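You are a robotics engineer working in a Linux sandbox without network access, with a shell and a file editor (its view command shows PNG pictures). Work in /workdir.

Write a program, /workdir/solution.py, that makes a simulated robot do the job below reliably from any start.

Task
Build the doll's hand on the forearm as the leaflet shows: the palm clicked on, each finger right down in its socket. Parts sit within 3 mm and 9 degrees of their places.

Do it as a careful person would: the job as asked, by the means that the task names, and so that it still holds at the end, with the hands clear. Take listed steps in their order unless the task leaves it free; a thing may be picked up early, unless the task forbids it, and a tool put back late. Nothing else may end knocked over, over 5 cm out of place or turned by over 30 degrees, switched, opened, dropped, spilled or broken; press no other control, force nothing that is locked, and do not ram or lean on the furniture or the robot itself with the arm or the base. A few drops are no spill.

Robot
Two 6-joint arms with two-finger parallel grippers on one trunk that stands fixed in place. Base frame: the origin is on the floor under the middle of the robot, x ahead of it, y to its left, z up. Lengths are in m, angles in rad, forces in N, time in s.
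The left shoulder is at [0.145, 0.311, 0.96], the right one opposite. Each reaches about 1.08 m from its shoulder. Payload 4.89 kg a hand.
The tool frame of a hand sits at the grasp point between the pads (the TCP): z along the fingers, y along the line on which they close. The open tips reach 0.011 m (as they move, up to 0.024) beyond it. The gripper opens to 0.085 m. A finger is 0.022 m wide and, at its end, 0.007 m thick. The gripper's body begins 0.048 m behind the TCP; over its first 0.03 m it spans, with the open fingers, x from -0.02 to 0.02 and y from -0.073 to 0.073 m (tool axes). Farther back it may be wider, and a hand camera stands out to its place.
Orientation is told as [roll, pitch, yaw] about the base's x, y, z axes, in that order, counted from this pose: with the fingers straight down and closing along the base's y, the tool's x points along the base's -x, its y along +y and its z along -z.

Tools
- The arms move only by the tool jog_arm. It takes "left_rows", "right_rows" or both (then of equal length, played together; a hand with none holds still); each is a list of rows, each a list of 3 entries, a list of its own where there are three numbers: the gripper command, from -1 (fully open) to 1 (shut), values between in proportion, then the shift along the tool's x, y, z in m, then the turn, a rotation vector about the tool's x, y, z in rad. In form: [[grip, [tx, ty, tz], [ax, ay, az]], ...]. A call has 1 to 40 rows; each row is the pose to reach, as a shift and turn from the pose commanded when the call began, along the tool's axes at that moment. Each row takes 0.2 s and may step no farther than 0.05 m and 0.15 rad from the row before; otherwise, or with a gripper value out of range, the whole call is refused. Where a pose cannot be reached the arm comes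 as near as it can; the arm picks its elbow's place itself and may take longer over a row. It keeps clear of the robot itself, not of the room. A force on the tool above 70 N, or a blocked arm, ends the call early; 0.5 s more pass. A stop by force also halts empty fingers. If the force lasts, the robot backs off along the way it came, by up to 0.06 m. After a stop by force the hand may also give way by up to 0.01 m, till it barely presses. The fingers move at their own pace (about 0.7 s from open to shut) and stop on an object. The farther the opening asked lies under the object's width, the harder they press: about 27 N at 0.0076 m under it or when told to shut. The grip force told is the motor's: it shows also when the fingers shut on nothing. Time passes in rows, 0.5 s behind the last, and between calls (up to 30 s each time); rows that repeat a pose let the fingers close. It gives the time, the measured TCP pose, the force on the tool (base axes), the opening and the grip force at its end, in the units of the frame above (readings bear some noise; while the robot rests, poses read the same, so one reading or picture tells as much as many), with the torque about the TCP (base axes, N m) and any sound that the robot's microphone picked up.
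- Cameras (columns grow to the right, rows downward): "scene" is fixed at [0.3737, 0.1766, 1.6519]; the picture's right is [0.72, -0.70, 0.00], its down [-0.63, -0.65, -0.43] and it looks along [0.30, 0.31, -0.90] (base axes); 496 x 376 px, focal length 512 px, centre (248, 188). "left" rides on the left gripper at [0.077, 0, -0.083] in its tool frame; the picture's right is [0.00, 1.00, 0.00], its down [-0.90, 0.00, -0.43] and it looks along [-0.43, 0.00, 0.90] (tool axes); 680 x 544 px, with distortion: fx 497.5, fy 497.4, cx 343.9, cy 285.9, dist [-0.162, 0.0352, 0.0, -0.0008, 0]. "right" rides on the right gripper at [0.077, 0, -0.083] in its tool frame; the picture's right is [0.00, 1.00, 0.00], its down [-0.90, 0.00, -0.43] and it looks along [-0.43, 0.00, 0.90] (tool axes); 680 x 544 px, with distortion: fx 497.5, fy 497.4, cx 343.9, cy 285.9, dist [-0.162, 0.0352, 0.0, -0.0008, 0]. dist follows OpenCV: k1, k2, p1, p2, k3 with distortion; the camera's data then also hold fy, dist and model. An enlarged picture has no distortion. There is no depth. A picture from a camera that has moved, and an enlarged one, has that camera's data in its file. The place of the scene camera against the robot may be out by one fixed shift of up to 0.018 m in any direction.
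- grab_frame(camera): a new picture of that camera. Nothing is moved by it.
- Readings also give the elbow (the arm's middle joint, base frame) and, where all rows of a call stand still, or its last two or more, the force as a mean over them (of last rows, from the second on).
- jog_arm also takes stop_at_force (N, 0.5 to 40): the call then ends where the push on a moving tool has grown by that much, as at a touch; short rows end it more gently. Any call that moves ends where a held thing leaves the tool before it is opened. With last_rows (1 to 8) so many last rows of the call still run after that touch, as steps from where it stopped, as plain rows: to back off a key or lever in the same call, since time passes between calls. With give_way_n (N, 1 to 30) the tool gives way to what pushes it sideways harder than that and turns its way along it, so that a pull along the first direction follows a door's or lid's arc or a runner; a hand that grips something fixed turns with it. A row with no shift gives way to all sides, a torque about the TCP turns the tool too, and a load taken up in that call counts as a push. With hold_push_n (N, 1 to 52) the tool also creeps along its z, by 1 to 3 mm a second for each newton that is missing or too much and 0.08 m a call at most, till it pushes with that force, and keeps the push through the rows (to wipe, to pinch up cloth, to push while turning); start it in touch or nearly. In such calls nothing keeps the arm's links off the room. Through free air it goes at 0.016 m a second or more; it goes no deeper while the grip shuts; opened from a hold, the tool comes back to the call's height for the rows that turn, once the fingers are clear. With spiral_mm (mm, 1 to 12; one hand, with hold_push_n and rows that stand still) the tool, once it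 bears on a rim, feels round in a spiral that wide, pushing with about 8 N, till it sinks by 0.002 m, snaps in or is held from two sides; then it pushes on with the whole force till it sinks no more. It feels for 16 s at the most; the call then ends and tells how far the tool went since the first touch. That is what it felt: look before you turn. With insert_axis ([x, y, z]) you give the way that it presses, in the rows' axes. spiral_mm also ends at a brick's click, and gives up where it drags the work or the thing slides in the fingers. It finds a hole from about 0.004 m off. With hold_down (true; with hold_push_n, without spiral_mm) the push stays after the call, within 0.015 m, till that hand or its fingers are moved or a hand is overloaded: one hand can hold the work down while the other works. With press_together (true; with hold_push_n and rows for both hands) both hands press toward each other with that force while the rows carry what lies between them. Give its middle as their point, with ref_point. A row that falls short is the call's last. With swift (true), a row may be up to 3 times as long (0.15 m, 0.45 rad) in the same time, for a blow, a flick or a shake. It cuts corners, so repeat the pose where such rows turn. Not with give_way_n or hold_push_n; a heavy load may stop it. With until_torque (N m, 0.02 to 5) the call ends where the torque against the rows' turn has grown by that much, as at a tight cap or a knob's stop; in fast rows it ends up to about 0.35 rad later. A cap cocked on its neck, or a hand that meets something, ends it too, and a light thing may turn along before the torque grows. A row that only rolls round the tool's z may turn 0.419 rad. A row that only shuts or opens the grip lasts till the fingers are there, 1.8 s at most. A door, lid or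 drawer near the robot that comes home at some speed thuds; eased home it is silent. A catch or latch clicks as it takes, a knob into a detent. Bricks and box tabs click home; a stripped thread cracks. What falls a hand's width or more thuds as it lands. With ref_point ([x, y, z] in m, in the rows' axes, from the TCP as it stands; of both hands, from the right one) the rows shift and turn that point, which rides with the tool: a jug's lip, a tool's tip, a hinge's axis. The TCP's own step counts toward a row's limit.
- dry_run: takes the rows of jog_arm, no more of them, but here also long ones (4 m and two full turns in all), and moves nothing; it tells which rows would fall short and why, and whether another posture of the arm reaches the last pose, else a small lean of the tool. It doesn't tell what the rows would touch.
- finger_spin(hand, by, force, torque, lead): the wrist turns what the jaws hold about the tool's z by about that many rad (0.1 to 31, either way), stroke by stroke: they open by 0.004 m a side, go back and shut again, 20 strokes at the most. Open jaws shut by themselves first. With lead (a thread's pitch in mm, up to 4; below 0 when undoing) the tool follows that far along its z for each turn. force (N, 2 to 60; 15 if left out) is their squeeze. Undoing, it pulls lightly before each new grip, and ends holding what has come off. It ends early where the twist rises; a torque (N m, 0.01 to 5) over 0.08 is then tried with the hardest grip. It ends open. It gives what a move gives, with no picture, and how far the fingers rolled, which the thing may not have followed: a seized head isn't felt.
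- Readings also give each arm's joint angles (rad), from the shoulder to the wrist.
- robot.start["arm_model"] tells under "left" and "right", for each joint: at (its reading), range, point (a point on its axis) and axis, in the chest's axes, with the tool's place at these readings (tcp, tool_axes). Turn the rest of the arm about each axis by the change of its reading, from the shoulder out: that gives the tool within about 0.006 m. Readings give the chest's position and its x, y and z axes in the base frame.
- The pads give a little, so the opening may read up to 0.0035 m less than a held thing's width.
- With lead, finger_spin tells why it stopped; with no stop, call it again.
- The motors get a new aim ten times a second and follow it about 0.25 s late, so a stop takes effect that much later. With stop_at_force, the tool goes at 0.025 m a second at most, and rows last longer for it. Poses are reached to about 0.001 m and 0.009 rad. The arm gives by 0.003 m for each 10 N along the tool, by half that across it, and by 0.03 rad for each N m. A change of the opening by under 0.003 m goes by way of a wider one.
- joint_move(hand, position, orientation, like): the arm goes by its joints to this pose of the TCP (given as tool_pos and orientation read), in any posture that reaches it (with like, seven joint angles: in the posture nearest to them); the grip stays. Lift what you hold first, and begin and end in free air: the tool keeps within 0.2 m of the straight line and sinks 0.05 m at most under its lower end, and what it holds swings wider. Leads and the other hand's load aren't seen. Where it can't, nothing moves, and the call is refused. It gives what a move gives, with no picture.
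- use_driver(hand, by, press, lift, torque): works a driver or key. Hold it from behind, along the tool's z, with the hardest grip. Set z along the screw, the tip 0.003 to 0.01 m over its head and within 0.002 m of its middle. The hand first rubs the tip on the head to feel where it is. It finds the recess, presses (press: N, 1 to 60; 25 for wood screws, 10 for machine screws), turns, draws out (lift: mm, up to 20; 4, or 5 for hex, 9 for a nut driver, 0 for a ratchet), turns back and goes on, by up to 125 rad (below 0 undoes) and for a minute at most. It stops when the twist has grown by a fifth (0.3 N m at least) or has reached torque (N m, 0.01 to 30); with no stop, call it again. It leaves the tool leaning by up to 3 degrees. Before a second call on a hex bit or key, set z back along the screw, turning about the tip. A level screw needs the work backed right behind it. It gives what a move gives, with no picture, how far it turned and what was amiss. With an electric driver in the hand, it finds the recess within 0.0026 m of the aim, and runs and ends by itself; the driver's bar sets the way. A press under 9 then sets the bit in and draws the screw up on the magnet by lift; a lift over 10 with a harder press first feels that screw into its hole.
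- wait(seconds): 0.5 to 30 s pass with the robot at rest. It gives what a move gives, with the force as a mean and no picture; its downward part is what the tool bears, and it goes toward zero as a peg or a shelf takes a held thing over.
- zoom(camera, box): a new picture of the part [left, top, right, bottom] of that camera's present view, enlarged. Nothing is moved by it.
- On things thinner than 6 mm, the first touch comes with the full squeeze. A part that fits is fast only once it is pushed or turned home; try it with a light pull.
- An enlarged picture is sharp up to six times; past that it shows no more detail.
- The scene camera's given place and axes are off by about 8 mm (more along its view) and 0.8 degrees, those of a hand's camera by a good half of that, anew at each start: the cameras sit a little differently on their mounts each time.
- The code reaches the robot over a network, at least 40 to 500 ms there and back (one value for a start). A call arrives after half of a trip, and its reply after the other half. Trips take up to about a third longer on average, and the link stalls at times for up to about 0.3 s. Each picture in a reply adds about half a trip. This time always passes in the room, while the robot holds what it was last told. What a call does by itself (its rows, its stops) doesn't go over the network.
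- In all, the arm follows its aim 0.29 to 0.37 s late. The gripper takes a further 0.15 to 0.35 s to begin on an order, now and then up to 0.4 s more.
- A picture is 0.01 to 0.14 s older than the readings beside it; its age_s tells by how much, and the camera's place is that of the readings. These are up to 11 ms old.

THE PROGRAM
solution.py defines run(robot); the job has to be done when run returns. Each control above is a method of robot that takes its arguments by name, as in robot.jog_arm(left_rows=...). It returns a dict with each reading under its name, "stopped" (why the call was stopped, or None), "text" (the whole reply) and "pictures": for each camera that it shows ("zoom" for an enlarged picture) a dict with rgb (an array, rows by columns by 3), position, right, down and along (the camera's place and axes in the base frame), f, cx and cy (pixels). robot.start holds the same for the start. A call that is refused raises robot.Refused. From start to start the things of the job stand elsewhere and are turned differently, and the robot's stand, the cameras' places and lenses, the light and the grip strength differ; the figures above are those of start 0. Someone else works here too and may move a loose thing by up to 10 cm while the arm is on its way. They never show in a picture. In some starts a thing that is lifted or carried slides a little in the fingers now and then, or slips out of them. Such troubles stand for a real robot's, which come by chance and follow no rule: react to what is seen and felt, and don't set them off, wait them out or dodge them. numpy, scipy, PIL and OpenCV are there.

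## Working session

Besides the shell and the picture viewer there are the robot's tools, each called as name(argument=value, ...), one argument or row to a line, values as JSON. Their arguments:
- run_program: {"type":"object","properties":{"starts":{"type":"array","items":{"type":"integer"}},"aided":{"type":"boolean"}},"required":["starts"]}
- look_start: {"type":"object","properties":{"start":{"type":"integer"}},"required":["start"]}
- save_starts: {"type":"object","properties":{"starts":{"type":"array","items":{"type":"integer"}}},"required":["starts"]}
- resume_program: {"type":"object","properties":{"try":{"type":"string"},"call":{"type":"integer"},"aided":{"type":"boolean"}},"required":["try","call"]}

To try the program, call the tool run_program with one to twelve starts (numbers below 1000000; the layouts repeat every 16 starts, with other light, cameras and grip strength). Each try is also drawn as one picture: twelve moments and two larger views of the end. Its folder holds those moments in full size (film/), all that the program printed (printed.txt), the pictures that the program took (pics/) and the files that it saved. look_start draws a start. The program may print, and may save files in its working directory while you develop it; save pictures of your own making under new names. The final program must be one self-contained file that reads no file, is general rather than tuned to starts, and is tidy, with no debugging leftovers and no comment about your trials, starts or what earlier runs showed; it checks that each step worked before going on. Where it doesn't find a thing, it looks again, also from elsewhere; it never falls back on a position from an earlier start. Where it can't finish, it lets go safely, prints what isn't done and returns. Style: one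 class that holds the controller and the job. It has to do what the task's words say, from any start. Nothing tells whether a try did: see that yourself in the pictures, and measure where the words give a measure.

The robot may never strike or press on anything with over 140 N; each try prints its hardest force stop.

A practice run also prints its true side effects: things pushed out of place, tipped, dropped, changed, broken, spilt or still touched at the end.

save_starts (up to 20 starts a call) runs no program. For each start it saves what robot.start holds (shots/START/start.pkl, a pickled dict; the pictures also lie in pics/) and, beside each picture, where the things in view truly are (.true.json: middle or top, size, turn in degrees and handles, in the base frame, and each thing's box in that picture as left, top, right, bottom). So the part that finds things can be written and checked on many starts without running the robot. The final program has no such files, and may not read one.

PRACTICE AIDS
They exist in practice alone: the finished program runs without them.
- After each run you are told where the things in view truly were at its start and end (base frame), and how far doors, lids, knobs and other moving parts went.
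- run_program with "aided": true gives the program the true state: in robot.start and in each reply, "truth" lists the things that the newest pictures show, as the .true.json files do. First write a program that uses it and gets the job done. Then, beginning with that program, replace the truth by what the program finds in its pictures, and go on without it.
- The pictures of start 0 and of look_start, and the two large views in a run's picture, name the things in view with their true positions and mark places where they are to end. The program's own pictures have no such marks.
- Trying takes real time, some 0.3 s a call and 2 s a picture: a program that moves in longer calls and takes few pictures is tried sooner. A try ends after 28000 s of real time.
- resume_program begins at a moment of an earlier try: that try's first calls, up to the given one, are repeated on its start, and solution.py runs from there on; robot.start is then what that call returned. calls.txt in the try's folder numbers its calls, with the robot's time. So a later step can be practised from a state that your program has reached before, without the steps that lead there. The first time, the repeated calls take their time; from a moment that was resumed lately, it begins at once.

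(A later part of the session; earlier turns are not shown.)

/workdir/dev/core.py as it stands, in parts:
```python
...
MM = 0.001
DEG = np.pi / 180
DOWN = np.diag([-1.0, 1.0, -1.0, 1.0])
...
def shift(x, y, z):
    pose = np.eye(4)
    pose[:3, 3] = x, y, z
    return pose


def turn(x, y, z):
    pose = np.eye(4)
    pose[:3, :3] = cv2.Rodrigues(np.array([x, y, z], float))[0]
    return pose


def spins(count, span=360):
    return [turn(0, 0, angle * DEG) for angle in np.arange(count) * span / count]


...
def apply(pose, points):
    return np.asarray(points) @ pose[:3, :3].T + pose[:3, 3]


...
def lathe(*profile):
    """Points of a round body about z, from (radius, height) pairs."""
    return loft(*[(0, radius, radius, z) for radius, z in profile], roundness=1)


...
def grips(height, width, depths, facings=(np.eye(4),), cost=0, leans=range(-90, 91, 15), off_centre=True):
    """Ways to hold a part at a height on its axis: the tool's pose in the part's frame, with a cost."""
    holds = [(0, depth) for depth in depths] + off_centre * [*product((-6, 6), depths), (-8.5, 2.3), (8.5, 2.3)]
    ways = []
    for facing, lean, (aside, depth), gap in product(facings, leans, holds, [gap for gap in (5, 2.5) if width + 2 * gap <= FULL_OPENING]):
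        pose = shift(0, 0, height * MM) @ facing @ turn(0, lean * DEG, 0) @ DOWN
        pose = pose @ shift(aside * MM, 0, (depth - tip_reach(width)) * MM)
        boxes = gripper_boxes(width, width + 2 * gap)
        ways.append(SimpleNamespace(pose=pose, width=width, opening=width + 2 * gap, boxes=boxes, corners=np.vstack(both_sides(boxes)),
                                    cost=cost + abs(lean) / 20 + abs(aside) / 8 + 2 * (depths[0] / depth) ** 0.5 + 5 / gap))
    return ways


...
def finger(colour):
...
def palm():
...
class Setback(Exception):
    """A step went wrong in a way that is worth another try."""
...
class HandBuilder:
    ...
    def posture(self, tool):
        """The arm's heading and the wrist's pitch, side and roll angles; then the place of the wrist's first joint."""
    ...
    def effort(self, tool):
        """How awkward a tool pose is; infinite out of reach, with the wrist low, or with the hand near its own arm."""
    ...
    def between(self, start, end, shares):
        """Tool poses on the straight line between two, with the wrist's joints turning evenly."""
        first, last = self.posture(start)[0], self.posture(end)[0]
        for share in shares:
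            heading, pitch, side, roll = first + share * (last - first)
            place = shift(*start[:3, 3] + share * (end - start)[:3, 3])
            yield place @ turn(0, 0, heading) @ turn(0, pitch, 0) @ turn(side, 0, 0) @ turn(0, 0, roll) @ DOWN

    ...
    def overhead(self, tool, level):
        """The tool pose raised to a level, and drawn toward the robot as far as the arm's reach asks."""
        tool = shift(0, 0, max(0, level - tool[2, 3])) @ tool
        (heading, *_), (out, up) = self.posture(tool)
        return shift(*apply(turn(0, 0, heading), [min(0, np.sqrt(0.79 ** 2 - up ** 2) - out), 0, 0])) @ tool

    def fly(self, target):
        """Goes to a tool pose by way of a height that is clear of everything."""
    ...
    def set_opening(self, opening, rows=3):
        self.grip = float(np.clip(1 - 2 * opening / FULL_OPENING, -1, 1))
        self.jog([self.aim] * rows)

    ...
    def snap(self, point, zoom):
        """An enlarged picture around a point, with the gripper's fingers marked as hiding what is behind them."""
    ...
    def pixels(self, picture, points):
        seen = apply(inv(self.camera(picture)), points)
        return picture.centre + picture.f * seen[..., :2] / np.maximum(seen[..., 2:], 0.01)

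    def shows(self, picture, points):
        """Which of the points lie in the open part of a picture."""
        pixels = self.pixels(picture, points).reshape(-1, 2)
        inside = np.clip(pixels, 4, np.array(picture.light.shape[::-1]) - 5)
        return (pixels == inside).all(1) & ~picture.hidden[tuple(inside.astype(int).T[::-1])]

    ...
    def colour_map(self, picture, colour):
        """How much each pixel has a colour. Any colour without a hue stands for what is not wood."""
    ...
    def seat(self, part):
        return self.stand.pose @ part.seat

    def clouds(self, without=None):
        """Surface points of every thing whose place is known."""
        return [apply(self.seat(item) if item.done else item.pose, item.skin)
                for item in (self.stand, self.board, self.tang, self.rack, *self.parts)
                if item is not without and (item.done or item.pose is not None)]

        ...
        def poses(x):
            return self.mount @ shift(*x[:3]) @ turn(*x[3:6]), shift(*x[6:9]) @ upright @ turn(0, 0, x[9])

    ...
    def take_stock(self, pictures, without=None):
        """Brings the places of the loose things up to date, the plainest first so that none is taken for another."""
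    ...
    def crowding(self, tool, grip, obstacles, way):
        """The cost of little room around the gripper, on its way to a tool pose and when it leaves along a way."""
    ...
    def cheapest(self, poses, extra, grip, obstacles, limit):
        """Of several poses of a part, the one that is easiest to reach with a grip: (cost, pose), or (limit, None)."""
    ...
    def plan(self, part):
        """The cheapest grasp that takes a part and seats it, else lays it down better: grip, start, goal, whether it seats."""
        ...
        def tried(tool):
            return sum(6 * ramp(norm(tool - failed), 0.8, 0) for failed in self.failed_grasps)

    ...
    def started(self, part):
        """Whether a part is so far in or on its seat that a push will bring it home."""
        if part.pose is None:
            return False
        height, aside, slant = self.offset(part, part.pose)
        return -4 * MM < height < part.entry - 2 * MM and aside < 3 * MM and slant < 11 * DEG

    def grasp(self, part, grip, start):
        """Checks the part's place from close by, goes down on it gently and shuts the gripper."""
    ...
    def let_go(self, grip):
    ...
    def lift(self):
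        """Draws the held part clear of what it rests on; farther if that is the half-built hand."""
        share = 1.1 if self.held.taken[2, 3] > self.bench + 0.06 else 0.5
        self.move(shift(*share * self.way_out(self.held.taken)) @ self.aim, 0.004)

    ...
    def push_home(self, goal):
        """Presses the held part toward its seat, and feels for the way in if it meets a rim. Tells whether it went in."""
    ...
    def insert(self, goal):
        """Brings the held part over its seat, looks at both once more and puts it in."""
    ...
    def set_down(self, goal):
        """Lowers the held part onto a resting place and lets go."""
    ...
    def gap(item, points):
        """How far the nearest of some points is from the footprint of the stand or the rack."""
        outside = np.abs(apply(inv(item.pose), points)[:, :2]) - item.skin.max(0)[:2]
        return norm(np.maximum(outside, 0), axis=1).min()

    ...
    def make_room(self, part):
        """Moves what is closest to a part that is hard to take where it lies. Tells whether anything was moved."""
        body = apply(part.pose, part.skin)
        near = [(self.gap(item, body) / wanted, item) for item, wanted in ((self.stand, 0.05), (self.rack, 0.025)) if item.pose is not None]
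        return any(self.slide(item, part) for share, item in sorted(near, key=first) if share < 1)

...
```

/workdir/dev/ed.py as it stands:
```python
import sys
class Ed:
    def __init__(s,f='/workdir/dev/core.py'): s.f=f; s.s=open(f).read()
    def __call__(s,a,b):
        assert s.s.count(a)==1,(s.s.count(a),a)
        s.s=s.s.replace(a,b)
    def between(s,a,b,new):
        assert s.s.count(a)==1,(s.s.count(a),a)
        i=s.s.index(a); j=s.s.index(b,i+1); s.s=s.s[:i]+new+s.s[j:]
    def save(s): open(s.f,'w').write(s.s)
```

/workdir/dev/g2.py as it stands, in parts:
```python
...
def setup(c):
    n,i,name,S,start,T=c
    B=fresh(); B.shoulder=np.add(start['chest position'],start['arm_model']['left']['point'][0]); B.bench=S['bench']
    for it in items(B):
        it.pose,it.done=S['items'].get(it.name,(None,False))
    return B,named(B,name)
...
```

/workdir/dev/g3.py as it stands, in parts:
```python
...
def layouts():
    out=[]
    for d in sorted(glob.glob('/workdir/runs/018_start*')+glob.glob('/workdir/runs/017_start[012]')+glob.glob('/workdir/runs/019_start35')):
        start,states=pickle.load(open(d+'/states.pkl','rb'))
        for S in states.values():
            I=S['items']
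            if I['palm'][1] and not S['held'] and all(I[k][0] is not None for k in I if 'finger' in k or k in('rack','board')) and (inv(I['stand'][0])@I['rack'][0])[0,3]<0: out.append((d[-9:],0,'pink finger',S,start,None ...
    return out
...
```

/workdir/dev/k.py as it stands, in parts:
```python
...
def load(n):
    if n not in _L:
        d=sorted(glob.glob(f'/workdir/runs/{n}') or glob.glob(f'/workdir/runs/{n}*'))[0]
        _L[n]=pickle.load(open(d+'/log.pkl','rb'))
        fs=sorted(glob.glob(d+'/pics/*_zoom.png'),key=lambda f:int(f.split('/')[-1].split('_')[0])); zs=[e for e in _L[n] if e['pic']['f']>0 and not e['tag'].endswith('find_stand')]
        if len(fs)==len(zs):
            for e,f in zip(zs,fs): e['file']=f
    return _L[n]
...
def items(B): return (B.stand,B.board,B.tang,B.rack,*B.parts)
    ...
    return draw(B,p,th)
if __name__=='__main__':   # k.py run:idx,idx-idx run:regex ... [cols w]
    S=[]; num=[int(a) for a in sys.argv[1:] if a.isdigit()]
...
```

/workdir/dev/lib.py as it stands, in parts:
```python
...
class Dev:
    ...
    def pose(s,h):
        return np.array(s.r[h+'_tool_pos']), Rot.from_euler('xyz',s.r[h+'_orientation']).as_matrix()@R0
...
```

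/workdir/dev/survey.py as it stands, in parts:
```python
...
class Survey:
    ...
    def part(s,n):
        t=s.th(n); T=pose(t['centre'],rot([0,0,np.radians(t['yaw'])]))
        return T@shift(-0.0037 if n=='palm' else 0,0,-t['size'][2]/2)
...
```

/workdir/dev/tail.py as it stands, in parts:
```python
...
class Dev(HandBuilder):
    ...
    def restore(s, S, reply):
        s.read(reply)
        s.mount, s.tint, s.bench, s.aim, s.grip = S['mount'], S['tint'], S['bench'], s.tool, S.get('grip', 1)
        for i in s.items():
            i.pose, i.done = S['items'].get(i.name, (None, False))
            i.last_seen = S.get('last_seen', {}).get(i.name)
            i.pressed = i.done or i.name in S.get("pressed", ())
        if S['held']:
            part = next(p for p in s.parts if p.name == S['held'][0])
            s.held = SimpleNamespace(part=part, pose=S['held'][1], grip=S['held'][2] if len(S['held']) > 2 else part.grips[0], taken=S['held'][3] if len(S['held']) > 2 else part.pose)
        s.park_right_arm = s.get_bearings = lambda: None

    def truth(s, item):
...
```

View /workdir/v/a.png

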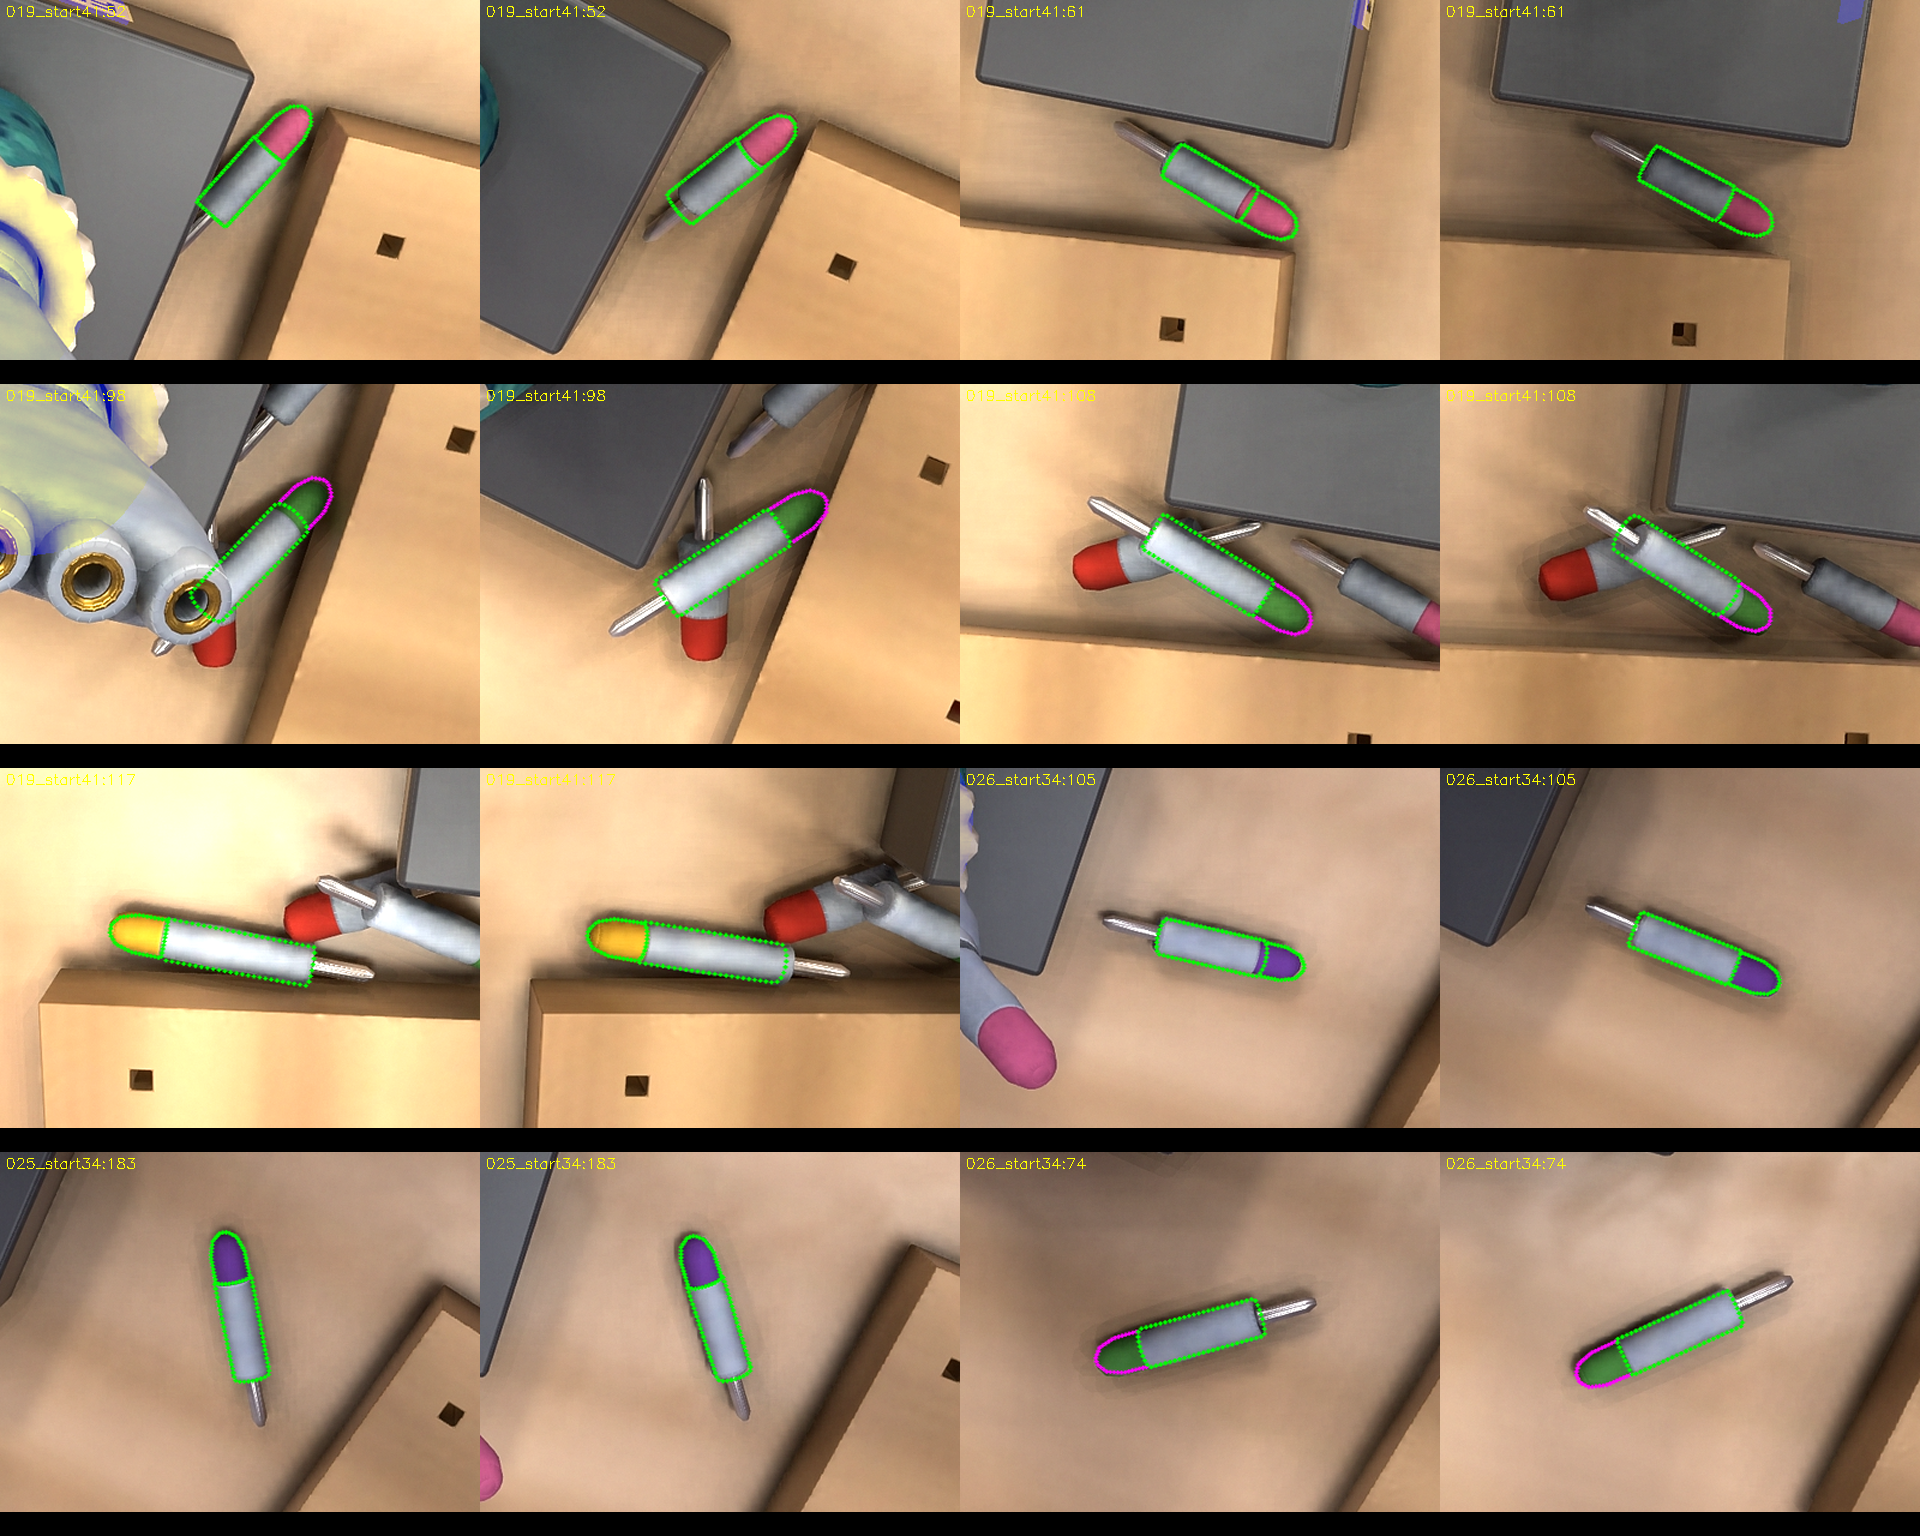

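```bash
cd /workdir/dev; cat > /tmp/e.py <<'EOF'
import sys; sys.path.insert(0,'/workdir/dev')
from ed import Ed
e=Ed()
e('''        """Two pictures of a point from a little apart, from where the least is in the way."""
        heading, pairs = self.posture(shift(*point) @ DOWN)[0][0], []
        for lean, yaw in product((0.35, 0.05, -0.2), (0, -1.3, 1.3)):
            side = apply(turn(0, 0, heading + yaw), [0, 0.2 * distance, 0])
''','''        """Two pictures of a point from where the least is in the way, a little apart: to both sides of a lying finger."""
        heading, pairs = self.posture(shift(*point) @ DOWN)[0][0], []
        lying = part in self.fingers and abs(part.pose[2, 2]) < 0.7
        for lean, yaw in product((0.35, 0.05, -0.2), (0, -1.3, 1.3)):
            along = np.arctan2(part.pose[1, 2], part.pose[0, 2]) if lying else heading + yaw
            side = apply(turn(0, 0, along), [0, 0.2 * distance, 0])
''')
e("self.held, self.failed_grasps, self.leeway, self.knocks = None, [], 0, 0","""self.held, self.overview, self.failed_grasps, self.knocks = None, None, [], 0
        self.leeway, self.run_in = MANNERS[0]""")
e("GOOD_FIT = 0.45\n","""GOOD_FIT = 0.45

# Ways to plan a grasp, the most careful first: how far the tips may graze, and the length of the straight run-in.
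MANNERS = (2 * MM, 0.04), (7 * MM, 0.04), (7 * MM, 0.1)
""")
e("done=False, false_leads=[], **more)","done=False, false_leads=[], lain=[], **more)")
e("part.pose, part.last_seen = None, self.tool[:3, 3]\n            raise Setback(f'the {part.name} slipped out')","part.pose, part.last_seen, part.lain = None, self.tool[:3, 3], []\n            raise Setback(f'the {part.name} slipped out')")
e("""                picture = self.snap(place, 1.4)
                self.take_stock([picture])
""","""                self.overview = picture = self.snap(place, 1.4)
                self.take_stock([picture])
""")
e("back, out = tool @ shift(0, 0, -0.04), shift(*way / 2) @ tool","back, out = tool @ shift(0, 0, -self.run_in), shift(*way / 2) @ tool")
e("for pose in (tool, shift(*way) @ tool, *(shift","for pose in (tool, (tool + back) / 2, shift(*way) @ tool, *(shift")
e.between("                cost = costs[i] + extra(tools[i])","    def plan(self, part):",'''                back = tools[i] @ shift(0, 0, -self.run_in)
                cost = costs[i] + extra(tools[i]) + 0.1 * (self.effort(back) + self.effort(self.overhead(back, self.bench + 0.26)))
                if cost < best[0]:
                    cost += self.crowding(tools[i], grip, obstacles, self.way_out(poses[i], grip))
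                    best = min(best, (cost, poses[i]), key=first)
        return best

    def way_out(self, pose, grip):
        """Twice the shift that frees a held part: along its axis, straight up, or back along a long run-in."""
        if self.run_in > 0.05 and pose[2, 3] < self.bench + 0.06:
            return -2 * self.run_in * (pose @ grip.pose)[:3, 2]
        return 0.04 * (pose[:3, 2] if pose[2, 2] > 0.3 else np.array([0, 0, 1]))

''')
e.between("        for self.leeway in (2 * MM, 7 * MM):","    # Handling a part",'''        options = [(None, seats)] + [(lie, self.resting_places(part, part.lies[lie], obstacles))
                                     for lie in range(len(part.lies)) if lie not in part.lain]
        for self.leeway, self.run_in in MANNERS:
            usable = sorted(part.grips, key=lambda grip: grip.cost)
            for lie, goals in options:
                least, best, tested, usable = np.inf, None, usable, []
                for grip in takewhile(lambda grip: grip.cost < least, tested):
                    take, start = self.cheapest(starts, tried, grip, obstacles, least - grip.cost)
                    if start is not None:
                        usable.append(grip)
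                        put, goal = self.cheapest(goals, askew, grip, obstacles, least - grip.cost - take)
                        if goal is not None:
                            least = grip.cost + take + put
                            best = SimpleNamespace(grip=grip, start=start, goal=goal, lie=lie,
                                                   awkward=take > 2.5 or self.leeway > MANNERS[0][0])
                if best:
                    return best
        part.lain = []
        return None

    def is_bare(self, place):
        """Whether the latest overview shows nothing but bench around a place."""
        disc = place + lathe((40, 0), (27, 0), (14, 0))
        if not self.shows(self.overview, disc).all():
            return False
        columns, rows = self.pixels(self.overview, disc).astype(int).T
        return self.colour_map(self.overview, 'plain')[rows, columns].max() < 0.6

    def resting_places(self, part, lies, obstacles):
        """Poses on free spots for a part that must be set down and taken anew; a finger points toward the robot."""
        spots = [apply(self.stand.pose @ spin, [radius, 0, 0]) for spin in spins(24) for radius in (0.1, 0.13)]
        spots = [spot for spot in spots if self.is_bare(spot)] + [np.r_[apply(part.pose, part.middle)[:2], self.bench]]
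        for slab, places in ((self.board, (-45, -15, 15, 45)), (self.rack, (-30, 0, 30))):
            if slab.pose is not None:
                spots += [apply(slab.pose, slab.middle + [0, y * MM, 0]) for y in places]
        free = []
        for spot in spots:
            above = obstacles[obstacles[:, 2] > spot[2] + 3 * MM] - spot
            room = norm(above[:, :2], axis=1).min()
            if room > 0.035:
                free.append((self.effort(shift(*spot) @ DOWN) - 20 * min(room, 0.07), spot))
        rests = [spin @ lie for lie in lies for spin in spins(12)]
        if part.kind == 'finger':
            rests = [rest for rest in rests if rest[:2, 2] @ (self.shoulder - self.stand.pose[:3, 3])[:2] > 0]
        bodies = [apply(rest, part.skin) for rest in rests]
        return [shift(*spot - np.r_[body[:, :2].mean(0), body[:, 2].min()]) @ rest
                for _, spot in sorted(free, key=first)[:5] for rest, body in zip(rests, bodies)]

''')
e('''        """The cheapest grasp that takes a part and seats it, else lays it down better: grip, start, goal, whether it seats."""''',
  '''        """The cheapest grasp that takes a part and seats it, or else lays it down in a way that was not yet tried."""''')
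e("""        self.fly(start @ grip.pose @ shift(0, 0, -0.04))
        middle""","""        self.fly(start @ grip.pose @ shift(0, 0, -self.run_in))
        middle""")
e("path = [self.aim @ shift(0, 0, -back * MM) for back in (12, 25, 40, 52, 58)]","path = [self.aim @ shift(0, 0, -share * self.run_in) for share in (0.3, 0.6, 0.9, 1.15, 1.3)]")
e("self.way_out(self.held.taken)","self.way_out(self.held.taken, self.held.grip)")
e("shift(*share * self.way_out(goal))","shift(*share * self.way_out(goal, self.held.grip))")
e("""        grip, start, goal, direct = plan.grip, plan.start, plan.goal, plan.direct
        self.grasp(part, grip, start)
        if direct and self.started(part):
            self.push_home(inv(self.stand.pose) @ shift(*(self.seat(part) - start)[:3, 3]) @ start)
        else:
            self.lift()
            if not direct:
                return self.set_down(goal)
            self.insert(inv(self.stand.pose) @ goal)
        self.let_go(grip)
""","""        self.grasp(part, plan.grip, plan.start)
        if plan.lie is not None:
            self.lift()
            self.set_down(plan.goal)
            part.lain.append(plan.lie)
            return
        if self.started(part):
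            self.push_home(inv(self.stand.pose) @ shift(*(self.seat(part) - plan.start)[:3, 3]) @ plan.start)
        else:
            self.lift()
            self.insert(inv(self.stand.pose) @ plan.goal)
        self.let_go(plan.grip)
""")
e("""        self.set_opening(grip.opening, 1)
        self.fly(tool @ shift(0, 0, -0.04))
""","""        self.set_opening(grip.opening, 1)
        self.fly(tool @ shift(0, 0, -self.run_in))
""")
e("""        body = apply(part.pose, part.skin)
        near = [""","""        self.leeway, self.run_in = MANNERS[0]
        body = apply(part.pose, part.skin)
        near = [""")
e.save()
e=Ed('/workdir/dev/tail.py')
e("direct {r.direct} awk {r.awkward} leeway {s.leeway}","lie {r.lie} awk {r.awkward} leeway {s.leeway} run {s.run_in}")
e.save()
e=Ed('/workdir/dev/k.py')
e("i.false_leads=[]","i.false_leads=[]; i.lain=[]")
e.save()
EOF
python3 /tmp/e.py; grep -n "make_room\|self.leeway\|self.run_in" core.py
```

```text
224:        self.leeway, self.run_in = MANNERS[0]
884:        room = self.leeway + 4 * (apply(tool, grip.corners)[:, 2].min() - self.bench)
885:        back, out = tool @ shift(0, 0, -self.run_in), shift(*way / 2) @ tool
893:            high[:, 2] = 4 * high[:, 2] + self.leeway
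904:                back = tools[i] @ shift(0, 0, -self.run_in)
913:        if self.run_in > 0.05 and pose[2, 3] < self.bench + 0.06:
914:            return -2 * self.run_in * (pose @ grip.pose)[:3, 2]
933:        for self.leeway, self.run_in in MANNERS:
945:                                                   awkward=take > 2.5 or self.leeway > MANNERS[0][0])
1004:        self.fly(start @ grip.pose @ shift(0, 0, -self.run_in))
1027:        path = [self.aim @ shift(0, 0, -share * self.run_in) for share in (0.3, 0.6, 0.9, 1.15, 1.3)]
1146:        self.fly(tool @ shift(0, 0, -self.run_in))
1160:    def make_room(self, part):
1162:        self.leeway, self.run_in = MANNERS[0]
1199:        if (plan is None or plan.awkward) and self.make_room(part):
```

```bash
cd /workdir/dev; cat > /tmp/e.py <<'EOF'
import sys; sys.path.insert(0,'/workdir/dev')
from ed import Ed
e=Ed()
e("        self.leeway, self.run_in = MANNERS[0]\n        body","        body")
e("\n        self.leeway, self.run_in = MANNERS[0]","")
e("MANNERS = (2 * MM, 0.04), (7 * MM, 0.04), (7 * MM, 0.1)","MANNERS = [{'leeway': leeway * MM, 'run_in': run_in * MM} for leeway, run_in in ((2, 40), (7, 40), (7, 100))]")
e("+ 2 * (depths[0] / depth) ** 0.5 + 5 / gap))","+ 2 * (depths[0] / depth) ** 0.5 + 5 / gap, **MANNERS[0]))")
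e("""        for self.leeway, self.run_in in MANNERS:
            usable = sorted(part.grips, key=lambda grip: grip.cost)
""","""        for manner in MANNERS:
            usable = [SimpleNamespace(**vars(grip) | manner) for grip in sorted(part.grips, key=lambda grip: grip.cost)]
""")
e("self.leeway > MANNERS[0][0]","manner is not MANNERS[0]")
e.s=e.s.replace("self.leeway","grip.leeway").replace("self.run_in","grip.run_in")
e("""        options = [(None, seats)] + [(lie, self.resting_places(part, part.lies[lie], obstacles))
""","""        spots = self.free_spots(part, obstacles)
        options = [(None, seats)] + [(lie, self.resting_places(part, part.lies[lie], spots))
""")
e.between("    def resting_places(self, part, lies, obstacles):","    # Handling a part",'''    def free_spots(self, part, obstacles):
        """The roomiest places on the bench, the board and the rack to lay a part on."""
        spots = [apply(self.stand.pose @ spin, [radius, 0, 0]) for spin in spins(24) for radius in (0.1, 0.13)]
        spots = [spot for spot in spots if self.is_bare(spot)] + [np.r_[apply(part.pose, part.middle)[:2], self.bench]]
        for slab, places in ((self.board, (-45, -15, 15, 45)), (self.rack, (-30, 0, 30))):
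            if slab.pose is not None:
                spots += [apply(slab.pose, slab.middle + [0, y * MM, 0]) for y in places]
        rooms = [norm((obstacles[obstacles[:, 2] > spot[2] + 3 * MM] - spot)[:, :2], axis=1).min() for spot in spots]
        ranked = [(self.effort(shift(*spot) @ DOWN) - 20 * min(room, 0.07), spot) for room, spot in zip(rooms, spots) if room > 0.035]
        return [spot for _, spot in sorted(ranked, key=first)[:5]]

    def resting_places(self, part, lies, spots):
        """Poses for a part that must be set down and taken anew; a finger points toward the robot."""
        rests = [spin @ lie for lie in lies for spin in spins(12)]
        if part.kind == 'finger':
            rests = [rest for rest in rests if rest[:2, 2] @ (self.shoulder - self.stand.pose[:3, 3])[:2] > 0]
        bodies = [apply(rest, part.skin) for rest in rests]
        return [shift(*spot - np.r_[body[:, :2].mean(0), body[:, 2].min()]) @ rest for spot in spots for rest, body in zip(rests, bodies)]

''')
e.save()
e=Ed('/workdir/dev/tail.py')
e("leeway {s.leeway} run {s.run_in}","leeway {r.grip.leeway} run {r.grip.run_in}")
e("        s.park_right_arm = s.get_bearings = lambda: None","        s.park_right_arm = s.get_bearings = lambda: None\n        s.is_bare = lambda place: s.overview is not None and HandBuilder.is_bare(s, place)")
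e.save()
EOF
python3 /tmp/e.py; cat > mc.py <<'EOF'
# Monte Carlo of the planner: python3 mc.py kind where n seed
from k import *
from multiprocessing import Pool
import g2,g3
Ls=g3.layouts()
def place(B,part,where,rng):
    I=[i for i in items(B) if i is not part and i.pose is not None and not i.done and i not in (B.stand,B.rack,B.board)]
    others=np.vstack([apply(i.pose,i.skin) for i in I]+[apply(B.stand.pose,lathe((16.5,26),(16.5,32),(17,40),(17,50),(17,60)))])
    from scipy.spatial import cKDTree; T=cKDTree(others)
    for _ in range(20000):
        if part.kind=='finger': rest=turn(0,np.pi/2,0)
        elif part.kind=='hoop': rest=np.eye(4)
        else: rest=[turn(93*DEG,0,0),turn(-93*DEG,0,0),turn(0,-60*DEG,0)][rng.choice(3,p=[.45,.45,.1])]
        rest=turn(0,0,rng.uniform(0,6.28))@rest; body=apply(rest,part.skin)
        xy=rng.uniform([-.044,-.034],[.044,.034]) if where=='base' else rng.uniform([-.13,-.09],[.13,.09])
        c=apply(B.stand.pose,[*xy,0]); z=0.025*(where=='base')
        on=B.stand if where=='base' else None
        for s,h in ((B.rack,.02),(B.board,.008)):
            if where!='base' and B.gap(s,[c])==0: z,on=h,s
        pose=shift(*c+[0,0,z]-np.r_[body[:,:2].mean(0),body[:,2].min()])@rest; pts=apply(pose,part.skin)
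        if any(B.gap(s,pts)<0.0005 for s,h in ((B.stand,.025),(B.rack,.02),(B.board,.008)) if h>z): continue
        if T.query(pts)[0].min()<0.0025 or norm(apply(inv(B.stand.pose),pts)[:,:2],axis=1).min()<0.017: continue
        part.pose=pose; return xy
def say(r): return '-' if r is None else ('D' if r.lie is None else str(r.lie))+('' if r.grip.leeway<0.003 else 'l' if r.grip.run_in<0.05 else 'L')
def trial(a):
    kind,where,k,seed=a; rng=np.random.default_rng([k,seed]); B,_=g2.setup(Ls[k%len(Ls)]); B.is_bare=lambda p:abs((inv(B.stand.pose)@np.r_[p,1])[1])<0.11
    part={'finger':B.fingers[rng.integers(5)],'ring':B.ring,'cuff':B.cuff,'palm':B.palm}[kind]
    j=B.parts.index(part)
    for i,p in enumerate(B.parts):
        p.done=i<j
    if j<1: B.palm.pose=B.tang.pose@turn(0,0,np.pi/2) if B.tang.pose is not None else None
    xy=place(B,part,where,rng); t0=time.process_time(); out=[]
    if xy is None: return None
    ax=(inv(B.stand.pose)@part.pose)[:3,2]
    def fly(t): B.tool=B.aim=t
    def move(t,*a,**k): B.tool=t
    B.fly=B.creep=fly; B.move=move; B.let_go=B.follow_stand=lambda *a:None; B.set_opening=lambda o,n: o and setattr(B,'opening',80 if o>80 else 33)
    for step in range(6):
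        r=B.plan(part); out.append(say(r))
        if (r is None or r.awkward) and B.make_room(part): out.append('S'); continue
        if r is None or r.lie is None: break
        part.lain.append(r.lie); part.pose=r.goal
        if r.lie>(1 if kind=='palm' else 0): out.append('?'); break
    return ' '.join(out),(xy*1e3).round().astype(int).tolist(),ax.round(1).tolist(),part.name,k,round(time.process_time()-t0)
if __name__=='__main__':
    kind,where,n,seed=sys.argv[1],sys.argv[2],int(sys.argv[3]),int(sys.argv[4])
    R=[r for r in Pool(2).map(trial,[(kind,where,k,seed) for k in range(n)],1) if r]
    from collections import Counter
    print(kind,where,Counter(r[0] for r in R).most_common(),'max time',max(r[-1] for r in R))
    for r in R:
        if r[0][-1] in '-?': print('   ',r)
EOF
for a in "ring base 30" "ring bench 30" "palm bench 30" "cuff bench 30"; do python3 mc.py $a 0; done
```

```text
ring base [('D', 18), ('-', 3), ('0 D', 3), ('DL', 2), ('Dl', 2), ('D S D', 2)] max time 9
    ('-', [27, 6], [0.0, 0.0, 1.0], 'ring', 3, 9)
    ('-', [-35, -1], [-0.0, -0.0, 1.0], 'ring', 8, 7)
    ('-', [-25, -9], [-0.0, -0.0, 1.0], 'ring', 25, 8)
ring bench [('D', 28), ('D S D', 1), ('Dl S D', 1)] max time 5
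palm bench [('D', 8), ('D S D', 6), ('1 2 ?', 4), ('1 D', 3), ('0 D', 3), ('1 0 D', 2), ('0 S 0 D', 2), ('D S D S D', 1), ('1 D S D', 1)] max time 2
    ('1 2 ?', [-12, -66], [0.8, -0.6, -0.1], 'palm', 1, 2)
    ('1 2 ?', [21, -73], [-0.1, -1.0, -0.1], 'palm', 3, 2)
    ('1 2 ?', [45, 89], [-0.1, -1.0, -0.1], 'palm', 21, 2)
    ('1 2 ?', [-86, 10], [0.5, 0.8, -0.1], 'palm', 26, 2)
cuff bench [('D', 30)] max time 0
```

```bash
cd /workdir/dev; cat > /tmp/e.py <<'EOF'
import sys; sys.path.insert(0,'/workdir/dev')
from ed import Ed
e=Ed()
e.between('''        """Poses for a part that must be set down and taken anew; a finger''',"        bodies = [apply(rest, part.skin) for rest in rests]",'''        """Poses for a part that must be set down and taken anew, its top toward the robot."""
        toward = turn(0, 0, self.posture(self.stand.pose @ DOWN)[0][0])[:2, 0]
        rests = [spin @ lie for lie in lies for spin in spins(12)]
        rests = [rest for rest in rests if rest[:2, 2] @ toward <= -0.5 * norm(rest[:2, 2])]
''')
e.save()
EOF
python3 /tmp/e.py; for a in "palm bench 40" "finger base 30" "finger bench 50"; do python3 mc.py $a 0; done
```

```text
palm bench [('D', 11), ('D S D', 8), ('1 D', 6), ('1 2 ?', 4), ('1 0 D', 4), ('0 D', 4), ('0 S 0 D', 2), ('D S D S D', 1)] max time 2
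    ('1 2 ?', [-12, -66], [0.8, -0.6, -0.1], 'palm', 1, 2)
    ('1 2 ?', [21, -73], [-0.1, -1.0, -0.1], 'palm', 3, 2)
    ('1 2 ?', [45, 89], [-0.1, -1.0, -0.1], 'palm', 21, 2)
    ('1 2 ?', [-70, 79], [-0.1, -1.0, -0.1], 'palm', 39, 2)
finger base [('0 D', 12), ('D', 7), ('D S D', 6), ('0 1 ?', 1), ('-', 1), ('0L D', 1), ('1 ?', 1), ('D S D S D', 1)] max time 17
    ('0 1 ?', [21, 31], [0.2, -1.0, 0.0], 'purple finger', 3, 10)
    ('-', [-35, -1], [0.6, -0.8, 0.0], 'yellow finger', 8, 10)
    ('1 ?', [6, 25], [0.8, -0.6, -0.0], 'red finger', 24, 4)
finger bench [('D', 26), ('D S D', 11), ('0 D', 9), ('0 D S D', 1), ('0 S 0 D', 1), ('- S D', 1), ('0 S 0 1 ?', 1)] max time 9
    ('0 S 0 1 ?', [69, 56], [0.5, -0.8, -0.0], 'purple finger', 45, 7)
```

```bash
cd /workdir/dev; cat > /tmp/a.py <<'EOF'
import sys; sys.path.insert(0,'/workdir/dev')
from mc import *
orig=HandBuilder.plan
def plan(B,part):
    r=orig(B,part); S=inv(B.stand.pose)
    print('  part at',(apply(S@part.pose,part.middle)*1e3).round(),'axis',(S@part.pose)[:3,2],'y',(S@part.pose)[:3,1],'->',say(r), r and (r.grip.pose[:3,2],(B.posture(r.start@r.grip.pose)[0]/DEG).round(),(B.posture(r.goal@r.grip.pose)[0]/DEG).round()), 'stand',B.stand.pose[:2,3],'head',(B.posture(B.stand.pose@DOWN)[0]/DEG).round())
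    if part.lain:
        ob=np.vstack(B.clouds(part)); starts=[part.pose@s for s in part.turns]; seats=[B.seat(part)@s for s in part.turns]
        from collections import Counter; C=Counter()
        for g in part.grips:
            lean=int(round(np.arccos(-g.pose[2,2])/DEG))
            e=min(B.effort(s@g.pose) for s in starts)<np.inf; t=B.cheapest(starts,lambda t:0,g,ob,1e9)[1] is not None; p=B.cheapest(seats,lambda t:0,g,ob,1e9)[1] is not None
            C[lean,'e'*e+'t'*t+'p'*p]+=1
        print('     ',sorted((k,v) for k,v in C.items() if 15<k[0]<76))
    return r
HandBuilder.plan=plan
for a in [('palm','bench',1,0),('palm','bench',21,0),('finger','base',3,0),('finger','bench',45,0)]: print(trial(a))
EOF
python3 /tmp/a.py
```

```text
  part at [-11. -67.   8.] axis [ 0.79 -0.61 -0.05] y [-0.04  0.03 -1.  ] -> 1 (array([-0.,  1., -0.]), array([10., -3.,  0.,  9.]), array([ 9., -0., -0., 21.])) stand [0.62 0.33] head [   5.   -0.    0. -128.]
  part at [ 27. -98.   9.] axis [ 0.89 -0.45  0.  ] y [ 0. -0. -1.] -> 2 (array([-0.,  1., -0.]), array([10., -0., -0., 20.]), array([-14., -23.,  20.,  39.])) stand [0.62 0.33] head [   5.   -0.    0. -128.]Traceback (most recent call last):
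  File "/tmp/a.py", line 17, in <module>
    for a in [('palm','bench',1,0),('palm','bench',21,0),('finger','base',3,0),('finger','bench',45,0)]: print(trial(a))
                                                                                                               ~~~~~^^^
  File "/workdir/dev/mc.py", line 39, in trial
    r=B.plan(part); out.append(say(r))
  File "/tmp/a.py", line 13, in plan
    C[lean,'e'*e+'t'*t+'p'*p]+=1
           ~~~^~
TypeError: can't multiply sequence by non-int of type 'numpy.bool'
```

```bash
cd /workdir/dev; sed -i "s/'e'\*e+/'e'*bool(e)+/" /tmp/a.py; python3 /tmp/a.py
```

```text
  part at [-11. -67.   8.] axis [ 0.79 -0.61 -0.05] y [-0.04  0.03 -1.  ] -> 1 (array([-0.,  1., -0.]), array([10., -3.,  0.,  9.]), array([ 9., -0., -0., 21.])) stand [0.62 0.33] head [   5.   -0.    0. -128.]
  part at [ 27. -98.   9.] axis [ 0.89 -0.45  0.  ] y [ 0. -0. -1.] -> 2 (array([-0.,  1., -0.]), array([10., -0., -0., 20.]), array([-14., -23.,  20.,  39.])) stand [0.62 0.33] head [   5.   -0.    0. -128.]
      [((30, 'p'), 192), ((45, ''), 16), ((45, 'ep'), 12), ((45, 'p'), 196), ((47, ''), 48), ((47, 'p'), 16), ((52, ''), 38), ((52, 'p'), 26), ((60, ''), 228), ((60, 'e'), 28), ((69, ''), 64), ((75, ''), 128), ((75, 'e'), 8), ((75, 'et'), 56)]
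('1 2 ?', [-12, -66], [0.8, -0.6, -0.1], 'palm', 1, 3)
  part at [44. 87.  8.] axis [-0.06 -1.   -0.05] y [ 0.    0.05 -1.  ] -> 1 (array([-0.,  1., -0.]), array([ 2., -3., -1., 69.]), array([ 5.,  0., -0., 55.])) stand [0.65 0.37] head [   9.    0.   -0. -114.]
  part at [-1. 99.  9.] axis [-0.25 -0.97 -0.  ] y [-0.  0. -1.] -> 2 (array([-0.,  1., -0.]), array([  5.,   0.,  -0., -35.]), array([ -4., -14.,  27.,  61.])) stand [0.65 0.37] head [   9.    0.   -0. -114.]
      [((30, ''), 32), ((30, 'p'), 160), ((45, ''), 64), ((45, 'ep'), 64), ((45, 'p'), 96), ((47, ''), 32), ((47, 'p'), 32), ((52, ''), 19), ((52, 'e'), 19), ((52, 'ep'), 13), ((52, 'p'), 13), ((60, ''), 160), ((60, 'e'), 78), ((60, 'ep'), 18), ((69, ''), 32), ((69, 'e'), 20), ((69, 'ep'), 12), ((75, ''), 128), ((75, 'e'), 44), ((75, 'et'), 20)]
('1 2 ?', [45, 89], [-0.1, -1.0, -0.1], 'palm', 21, 3)
  part at [23. 19. 29.] axis [ 0.16 -0.99  0.  ] y [ 0.99  0.16 -0.  ] -> 0 (array([-1.,  0., -0.]), array([-2., 17., 25., 37.]), array([22., -0.,  0., 38.])) stand [0.66 0.37] head [  8.  -0.  -0. -77.]
  part at [-114.   24.   24.] axis [ 0.62 -0.79 -0.  ] y [-0.79 -0.62  0.  ] -> 1 (array([-1.,  0., -0.]), array([21., -0.,  0., 39.]), array([  3., -18.,  25.,  53.])) stand [0.66 0.37] head [  8.  -0.  -0. -77.]
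      [((30, ''), 2), ((30, 'ep'), 4), ((30, 'p'), 38), ((45, 'e'), 126), ((45, 'ep'), 50), ((60, 'e'), 164), ((60, 'et'), 12), ((75, 'e'), 116), ((75, 'et'), 60)]
('0 1 ?', [21, 31], [0.2, -1.0, 0.0], 'purple finger', 3, 19)
  part at [75. 46.  4.] axis [ 0.54 -0.84 -0.  ] y [0.84 0.54 0.  ] -> 0 (array([-1.,  0., -0.]), array([ 2.,  0.,  0., 98.]), array([ 5., -0.,  0., 55.])) stand [0.68 0.38] head [   9.    0.    0. -121.]
  part at [70. 83.  4.] axis [ 0.54 -0.84 -0.  ] y [0.84 0.54 0.  ] -> 0 (array([-1.,  0., -0.]), array([ 2.,  0.,  0., 98.]), array([ 6., -0.,  0., 54.])) stand [0.65 0.39] head [  11.    0.    0. -123.]
  part at [-2. 88.  4.] axis [-0.13 -0.99 -0.  ] y [-0.99  0.13  0.  ] -> 1 (array([-1.,  0., -0.]), array([  5.,  -0.,  -0., -35.]), array([ -3., -15.,  26.,  59.])) stand [0.65 0.39] head [  11.    0.    0. -123.]
      [((30, 'p'), 44), ((45, 'e'), 119), ((45, 'ep'), 57), ((60, 'e'), 152), ((60, 'ep'), 24), ((75, 'e'), 120), ((75, 'ep'), 34), ((75, 'et'), 22)]
('0 S 0 1 ?', [69, 56], [0.5, -0.8, -0.0], 'purple finger', 45, 14)
```

```bash
cd /workdir/dev; cat > /tmp/e.py <<'EOF'
import sys; sys.path.insert(0,'/workdir/dev')
from ed import Ed
e=Ed()
e.between("    def free_spots(self, part, obstacles):","    # Handling a part",'''    def berths(self, part, obstacles):
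        """Frames on free spots of the bench, board and rack, with x toward the side from which the gripper can lean in."""
        spots = [apply(self.stand.pose @ spin, [radius, 0, 0]) for spin in spins(24) for radius in (0.1, 0.13, 0.16)]
        spots = [spot for spot in spots if self.is_bare(spot)] + [np.r_[apply(part.pose, part.middle)[:2], self.bench]]
        for slab, places in ((self.board, (-45, -15, 15, 45)), (self.rack, (-30, 0, 30))):
            if slab.pose is not None:
                spots += [apply(slab.pose, slab.middle + [0, y * MM, 0]) for y in places]
        leaning = grips(15, 40, (1,), leans=[45], off_centre=False)[0]
        ranked = [self.cheapest([shift(*spot) @ spin for spin in spins(24)], lambda tool: 0, leaning, obstacles, np.inf) for spot in spots
                  if norm((obstacles[obstacles[:, 2] > spot[2] + 3 * MM] - spot)[:, :2], axis=1).min() > 0.035]
        return [frame for _, frame in sorted(ranked, key=first)[:8] if frame is not None]

    @staticmethod
    def resting_places(part, lies, berths):
        """Poses on the berths for a part that must be set down and taken anew, its top toward their open side."""
        places = []
        for rest in (spin @ lie for lie in lies for spin in spins(12)):
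            if rest[0, 2] >= 0.99 * norm(rest[:2, 2]):
                body = apply(rest, part.skin)
                places += [berth @ shift(*-body[:, :2].mean(0), -body[:, 2].min()) @ rest for berth in berths]
        return places

''')
e("        spots = self.free_spots(part, obstacles)\n","        berths = self.berths(part, obstacles)\n")
e("part.lies[lie], spots))","part.lies[lie], berths))")
e.save()
EOF
python3 /tmp/e.py; for a in "palm bench 60" "finger base 30" "finger bench 50" "ring base 30"; do python3 mc.py $a 0; done
```

```text
palm bench [('D', 21), ('1 D', 13), ('D S D', 8), ('0 D', 5), ('1 0 D', 5), ('1 D S D', 2), ('0 S 0 D', 2), ('1 D S 0 D', 1), ('D S D S D', 1), ('- S D', 1), ('- S 1 D', 1)] max time 3
finger base [('0 D', 12), ('D', 7), ('D S D', 6), ('-', 1), ('0 D S D', 1), ('0L D S D', 1), ('1 ?', 1), ('D S D S D', 1)] max time 19
    ('-', [-35, -1], [0.6, -0.8, 0.0], 'yellow finger', 8, 10)
    ('1 ?', [6, 25], [0.8, -0.6, -0.0], 'red finger', 24, 4)
finger bench [('D', 26), ('D S D', 11), ('0 D', 8), ('0 D S D', 2), ('0 S 0 D', 1), ('- S D', 1), ('0 S 0 D S D', 1)] max time 11
ring base [('D', 18), ('-', 3), ('0 D', 3), ('DL', 2), ('Dl', 2), ('D S D', 2)] max time 9
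    ('-', [27, 6], [0.0, 0.0, 1.0], 'ring', 3, 9)
    ('-', [-35, -1], [-0.0, -0.0, 1.0], 'ring', 8, 7)
    ('-', [-25, -9], [-0.0, -0.0, 1.0], 'ring', 25, 8)
```

```bash
cd /workdir/dev; cat > /tmp/a.py <<'EOF'
import sys; sys.path.insert(0,'/workdir/dev')
from k import *
for r in ['026_start33','026_start41','026_start36','026_start38','026_start40','018_start5','018_start7']:
    T=load(r)[-1]['T']; T0=load(r)[8]['T']
    for k,v in T.items():
        if 'leaflet' in k or 'laptop' in k or 'printer' in k or 'pad' in k: print(r,v)
    print('   stand',T0['forearm stand']['centre'],T0['forearm stand']['yaw'])
EOF
python3 /tmp/a.py
```

```text
026_start33 {'name': 'closed laptop', 'centre': [0.726, 0.711, 0.738], 'size': [0.23, 0.32, 0.016], 'yaw': -9.0, 'tilt': 0, 'foot_top_z': [0.73, 0.745], 'at': 456.8}
026_start33 {'name': 'hand leaflet', 'centre': [0.95, 0.364, 0.863], 'size': [0.42, 0.193, 0.265], 'yaw': -105.0, 'tilt': 0, 'foot_top_z': [0.73, 0.995], 'at': 538.2}
026_start33 {'name': 'photo printer', 'centre': [0.756, 0.805, 0.783], 'size': [0.2, 0.16, 0.075], 'yaw': -9.0, 'tilt': 0, 'foot_top_z': [0.745, 0.82], 'at': 186.1}
   stand [0.621, 0.336, 0.783] -123.0
026_start41 {'name': 'closed laptop', 'centre': [0.762, 0.746, 0.738], 'size': [0.23, 0.32, 0.016], 'yaw': -9.0, 'tilt': 0, 'foot_top_z': [0.73, 0.745], 'at': 276.8}
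026_start41 {'name': 'hand leaflet', 'centre': [0.997, 0.377, 0.863], 'size': [0.42, 0.193, 0.265], 'yaw': -108.0, 'tilt': 0, 'foot_top_z': [0.73, 0.995], 'at': 520.5}
   stand [0.656, 0.389, 0.783] -98.0
026_start36 {'name': 'hand leaflet', 'centre': [0.993, 0.39, 0.863], 'size': [0.42, 0.193, 0.265], 'yaw': -107.0, 'tilt': 0, 'foot_top_z': [0.73, 0.995], 'at': 520.8}
026_start36 {'name': 'closed laptop', 'centre': [0.762, 0.746, 0.738], 'size': [0.23, 0.32, 0.016], 'yaw': -9.0, 'tilt': 0, 'foot_top_z': [0.73, 0.745], 'at': 516.6}
026_start36 {'name': 'photo printer', 'centre': [0.791, 0.84, 0.783], 'size': [0.2, 0.16, 0.075], 'yaw': -9.0, 'tilt': 0, 'foot_top_z': [0.745, 0.82], 'at': 516.6}
   stand [0.663, 0.391, 0.783] -121.0
026_start38 {'name': 'hand leaflet', 'centre': [0.945, 0.372, 0.863], 'size': [0.42, 0.193, 0.265], 'yaw': -115.0, 'tilt': 0, 'foot_top_z': [0.73, 0.995], 'at': 1172.4}
026_start38 {'name': 'closed laptop', 'centre': [0.762, 0.746, 0.738], 'size': [0.23, 0.32, 0.016], 'yaw': -9.0, 'tilt': 0, 'foot_top_z': [0.73, 0.745], 'at': 1163.0}
026_start38 {'name': 'photo printer', 'centre': [0.791, 0.84, 0.783], 'size': [0.2, 0.16, 0.075], 'yaw': -9.0, 'tilt': 0, 'foot_top_z': [0.745, 0.82], 'at': 1014.1}
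   stand [0.656, 0.37, 0.783] -78.0
026_start40 {'name': 'closed laptop', 'centre': [0.726, 0.782, 0.738], 'size': [0.23, 0.32, 0.016], 'yaw': -9.0, 'tilt': 0, 'foot_top_z': [0.73, 0.745], 'at': 431.3}
026_start40 {'name': 'photo printer', 'centre': [0.756, 0.876, 0.783], 'size': [0.2, 0.16, 0.075], 'yaw': -9.0, 'tilt': 0, 'foot_top_z': [0.745, 0.82], 'at': 231.7}
026_start40 {'name': 'hand leaflet', 'centre': [0.93, 0.418, 0.863], 'size': [0.42, 0.193, 0.265], 'yaw': -108.0, 'tilt': 0, 'foot_top_z': [0.73, 0.995], 'at': 438.6}
   stand [0.604, 0.39, 0.783] -124.0
018_start5 {'name': 'closed laptop', 'centre': [0.726, 0.782, 0.738], 'size': [0.23, 0.32, 0.016], 'yaw': -9.0, 'tilt': 0, 'foot_top_z': [0.73, 0.745], 'at': 525.5}
018_start5 {'name': 'hand leaflet', 'centre': [0.966, 0.406, 0.863], 'size': [0.42, 0.193, 0.265], 'yaw': -96.0, 'tilt': 0, 'foot_top_z': [0.73, 0.995], 'at': 531.7}
018_start5 {'name': 'photo printer', 'centre': [0.756, 0.876, 0.783], 'size': [0.2, 0.16, 0.075], 'yaw': -9.0, 'tilt': 0, 'foot_top_z': [0.745, 0.82], 'at': 435.2}
   stand [0.634, 0.415, 0.783] -107.0
018_start7 {'name': 'hand leaflet', 'centre': [0.943, 0.405, 0.863], 'size': [0.42, 0.193, 0.265], 'yaw': -98.0, 'tilt': 0, 'foot_top_z': [0.73, 0.995], 'at': 569.4}
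018_start7 {'name': 'closed laptop', 'centre': [0.726, 0.782, 0.738], 'size': [0.23, 0.32, 0.016], 'yaw': -9.0, 'tilt': 0, 'foot_top_z': [0.73, 0.745], 'at': 565.2}
018_start7 {'name': 'photo printer', 'centre': [0.756, 0.876, 0.783], 'size': [0.2, 0.16, 0.075], 'yaw': -9.0, 'tilt': 0, 'foot_top_z': [0.745, 0.82], 'at': 460.5}
   stand [0.598, 0.381, 0.783] -98.0
```

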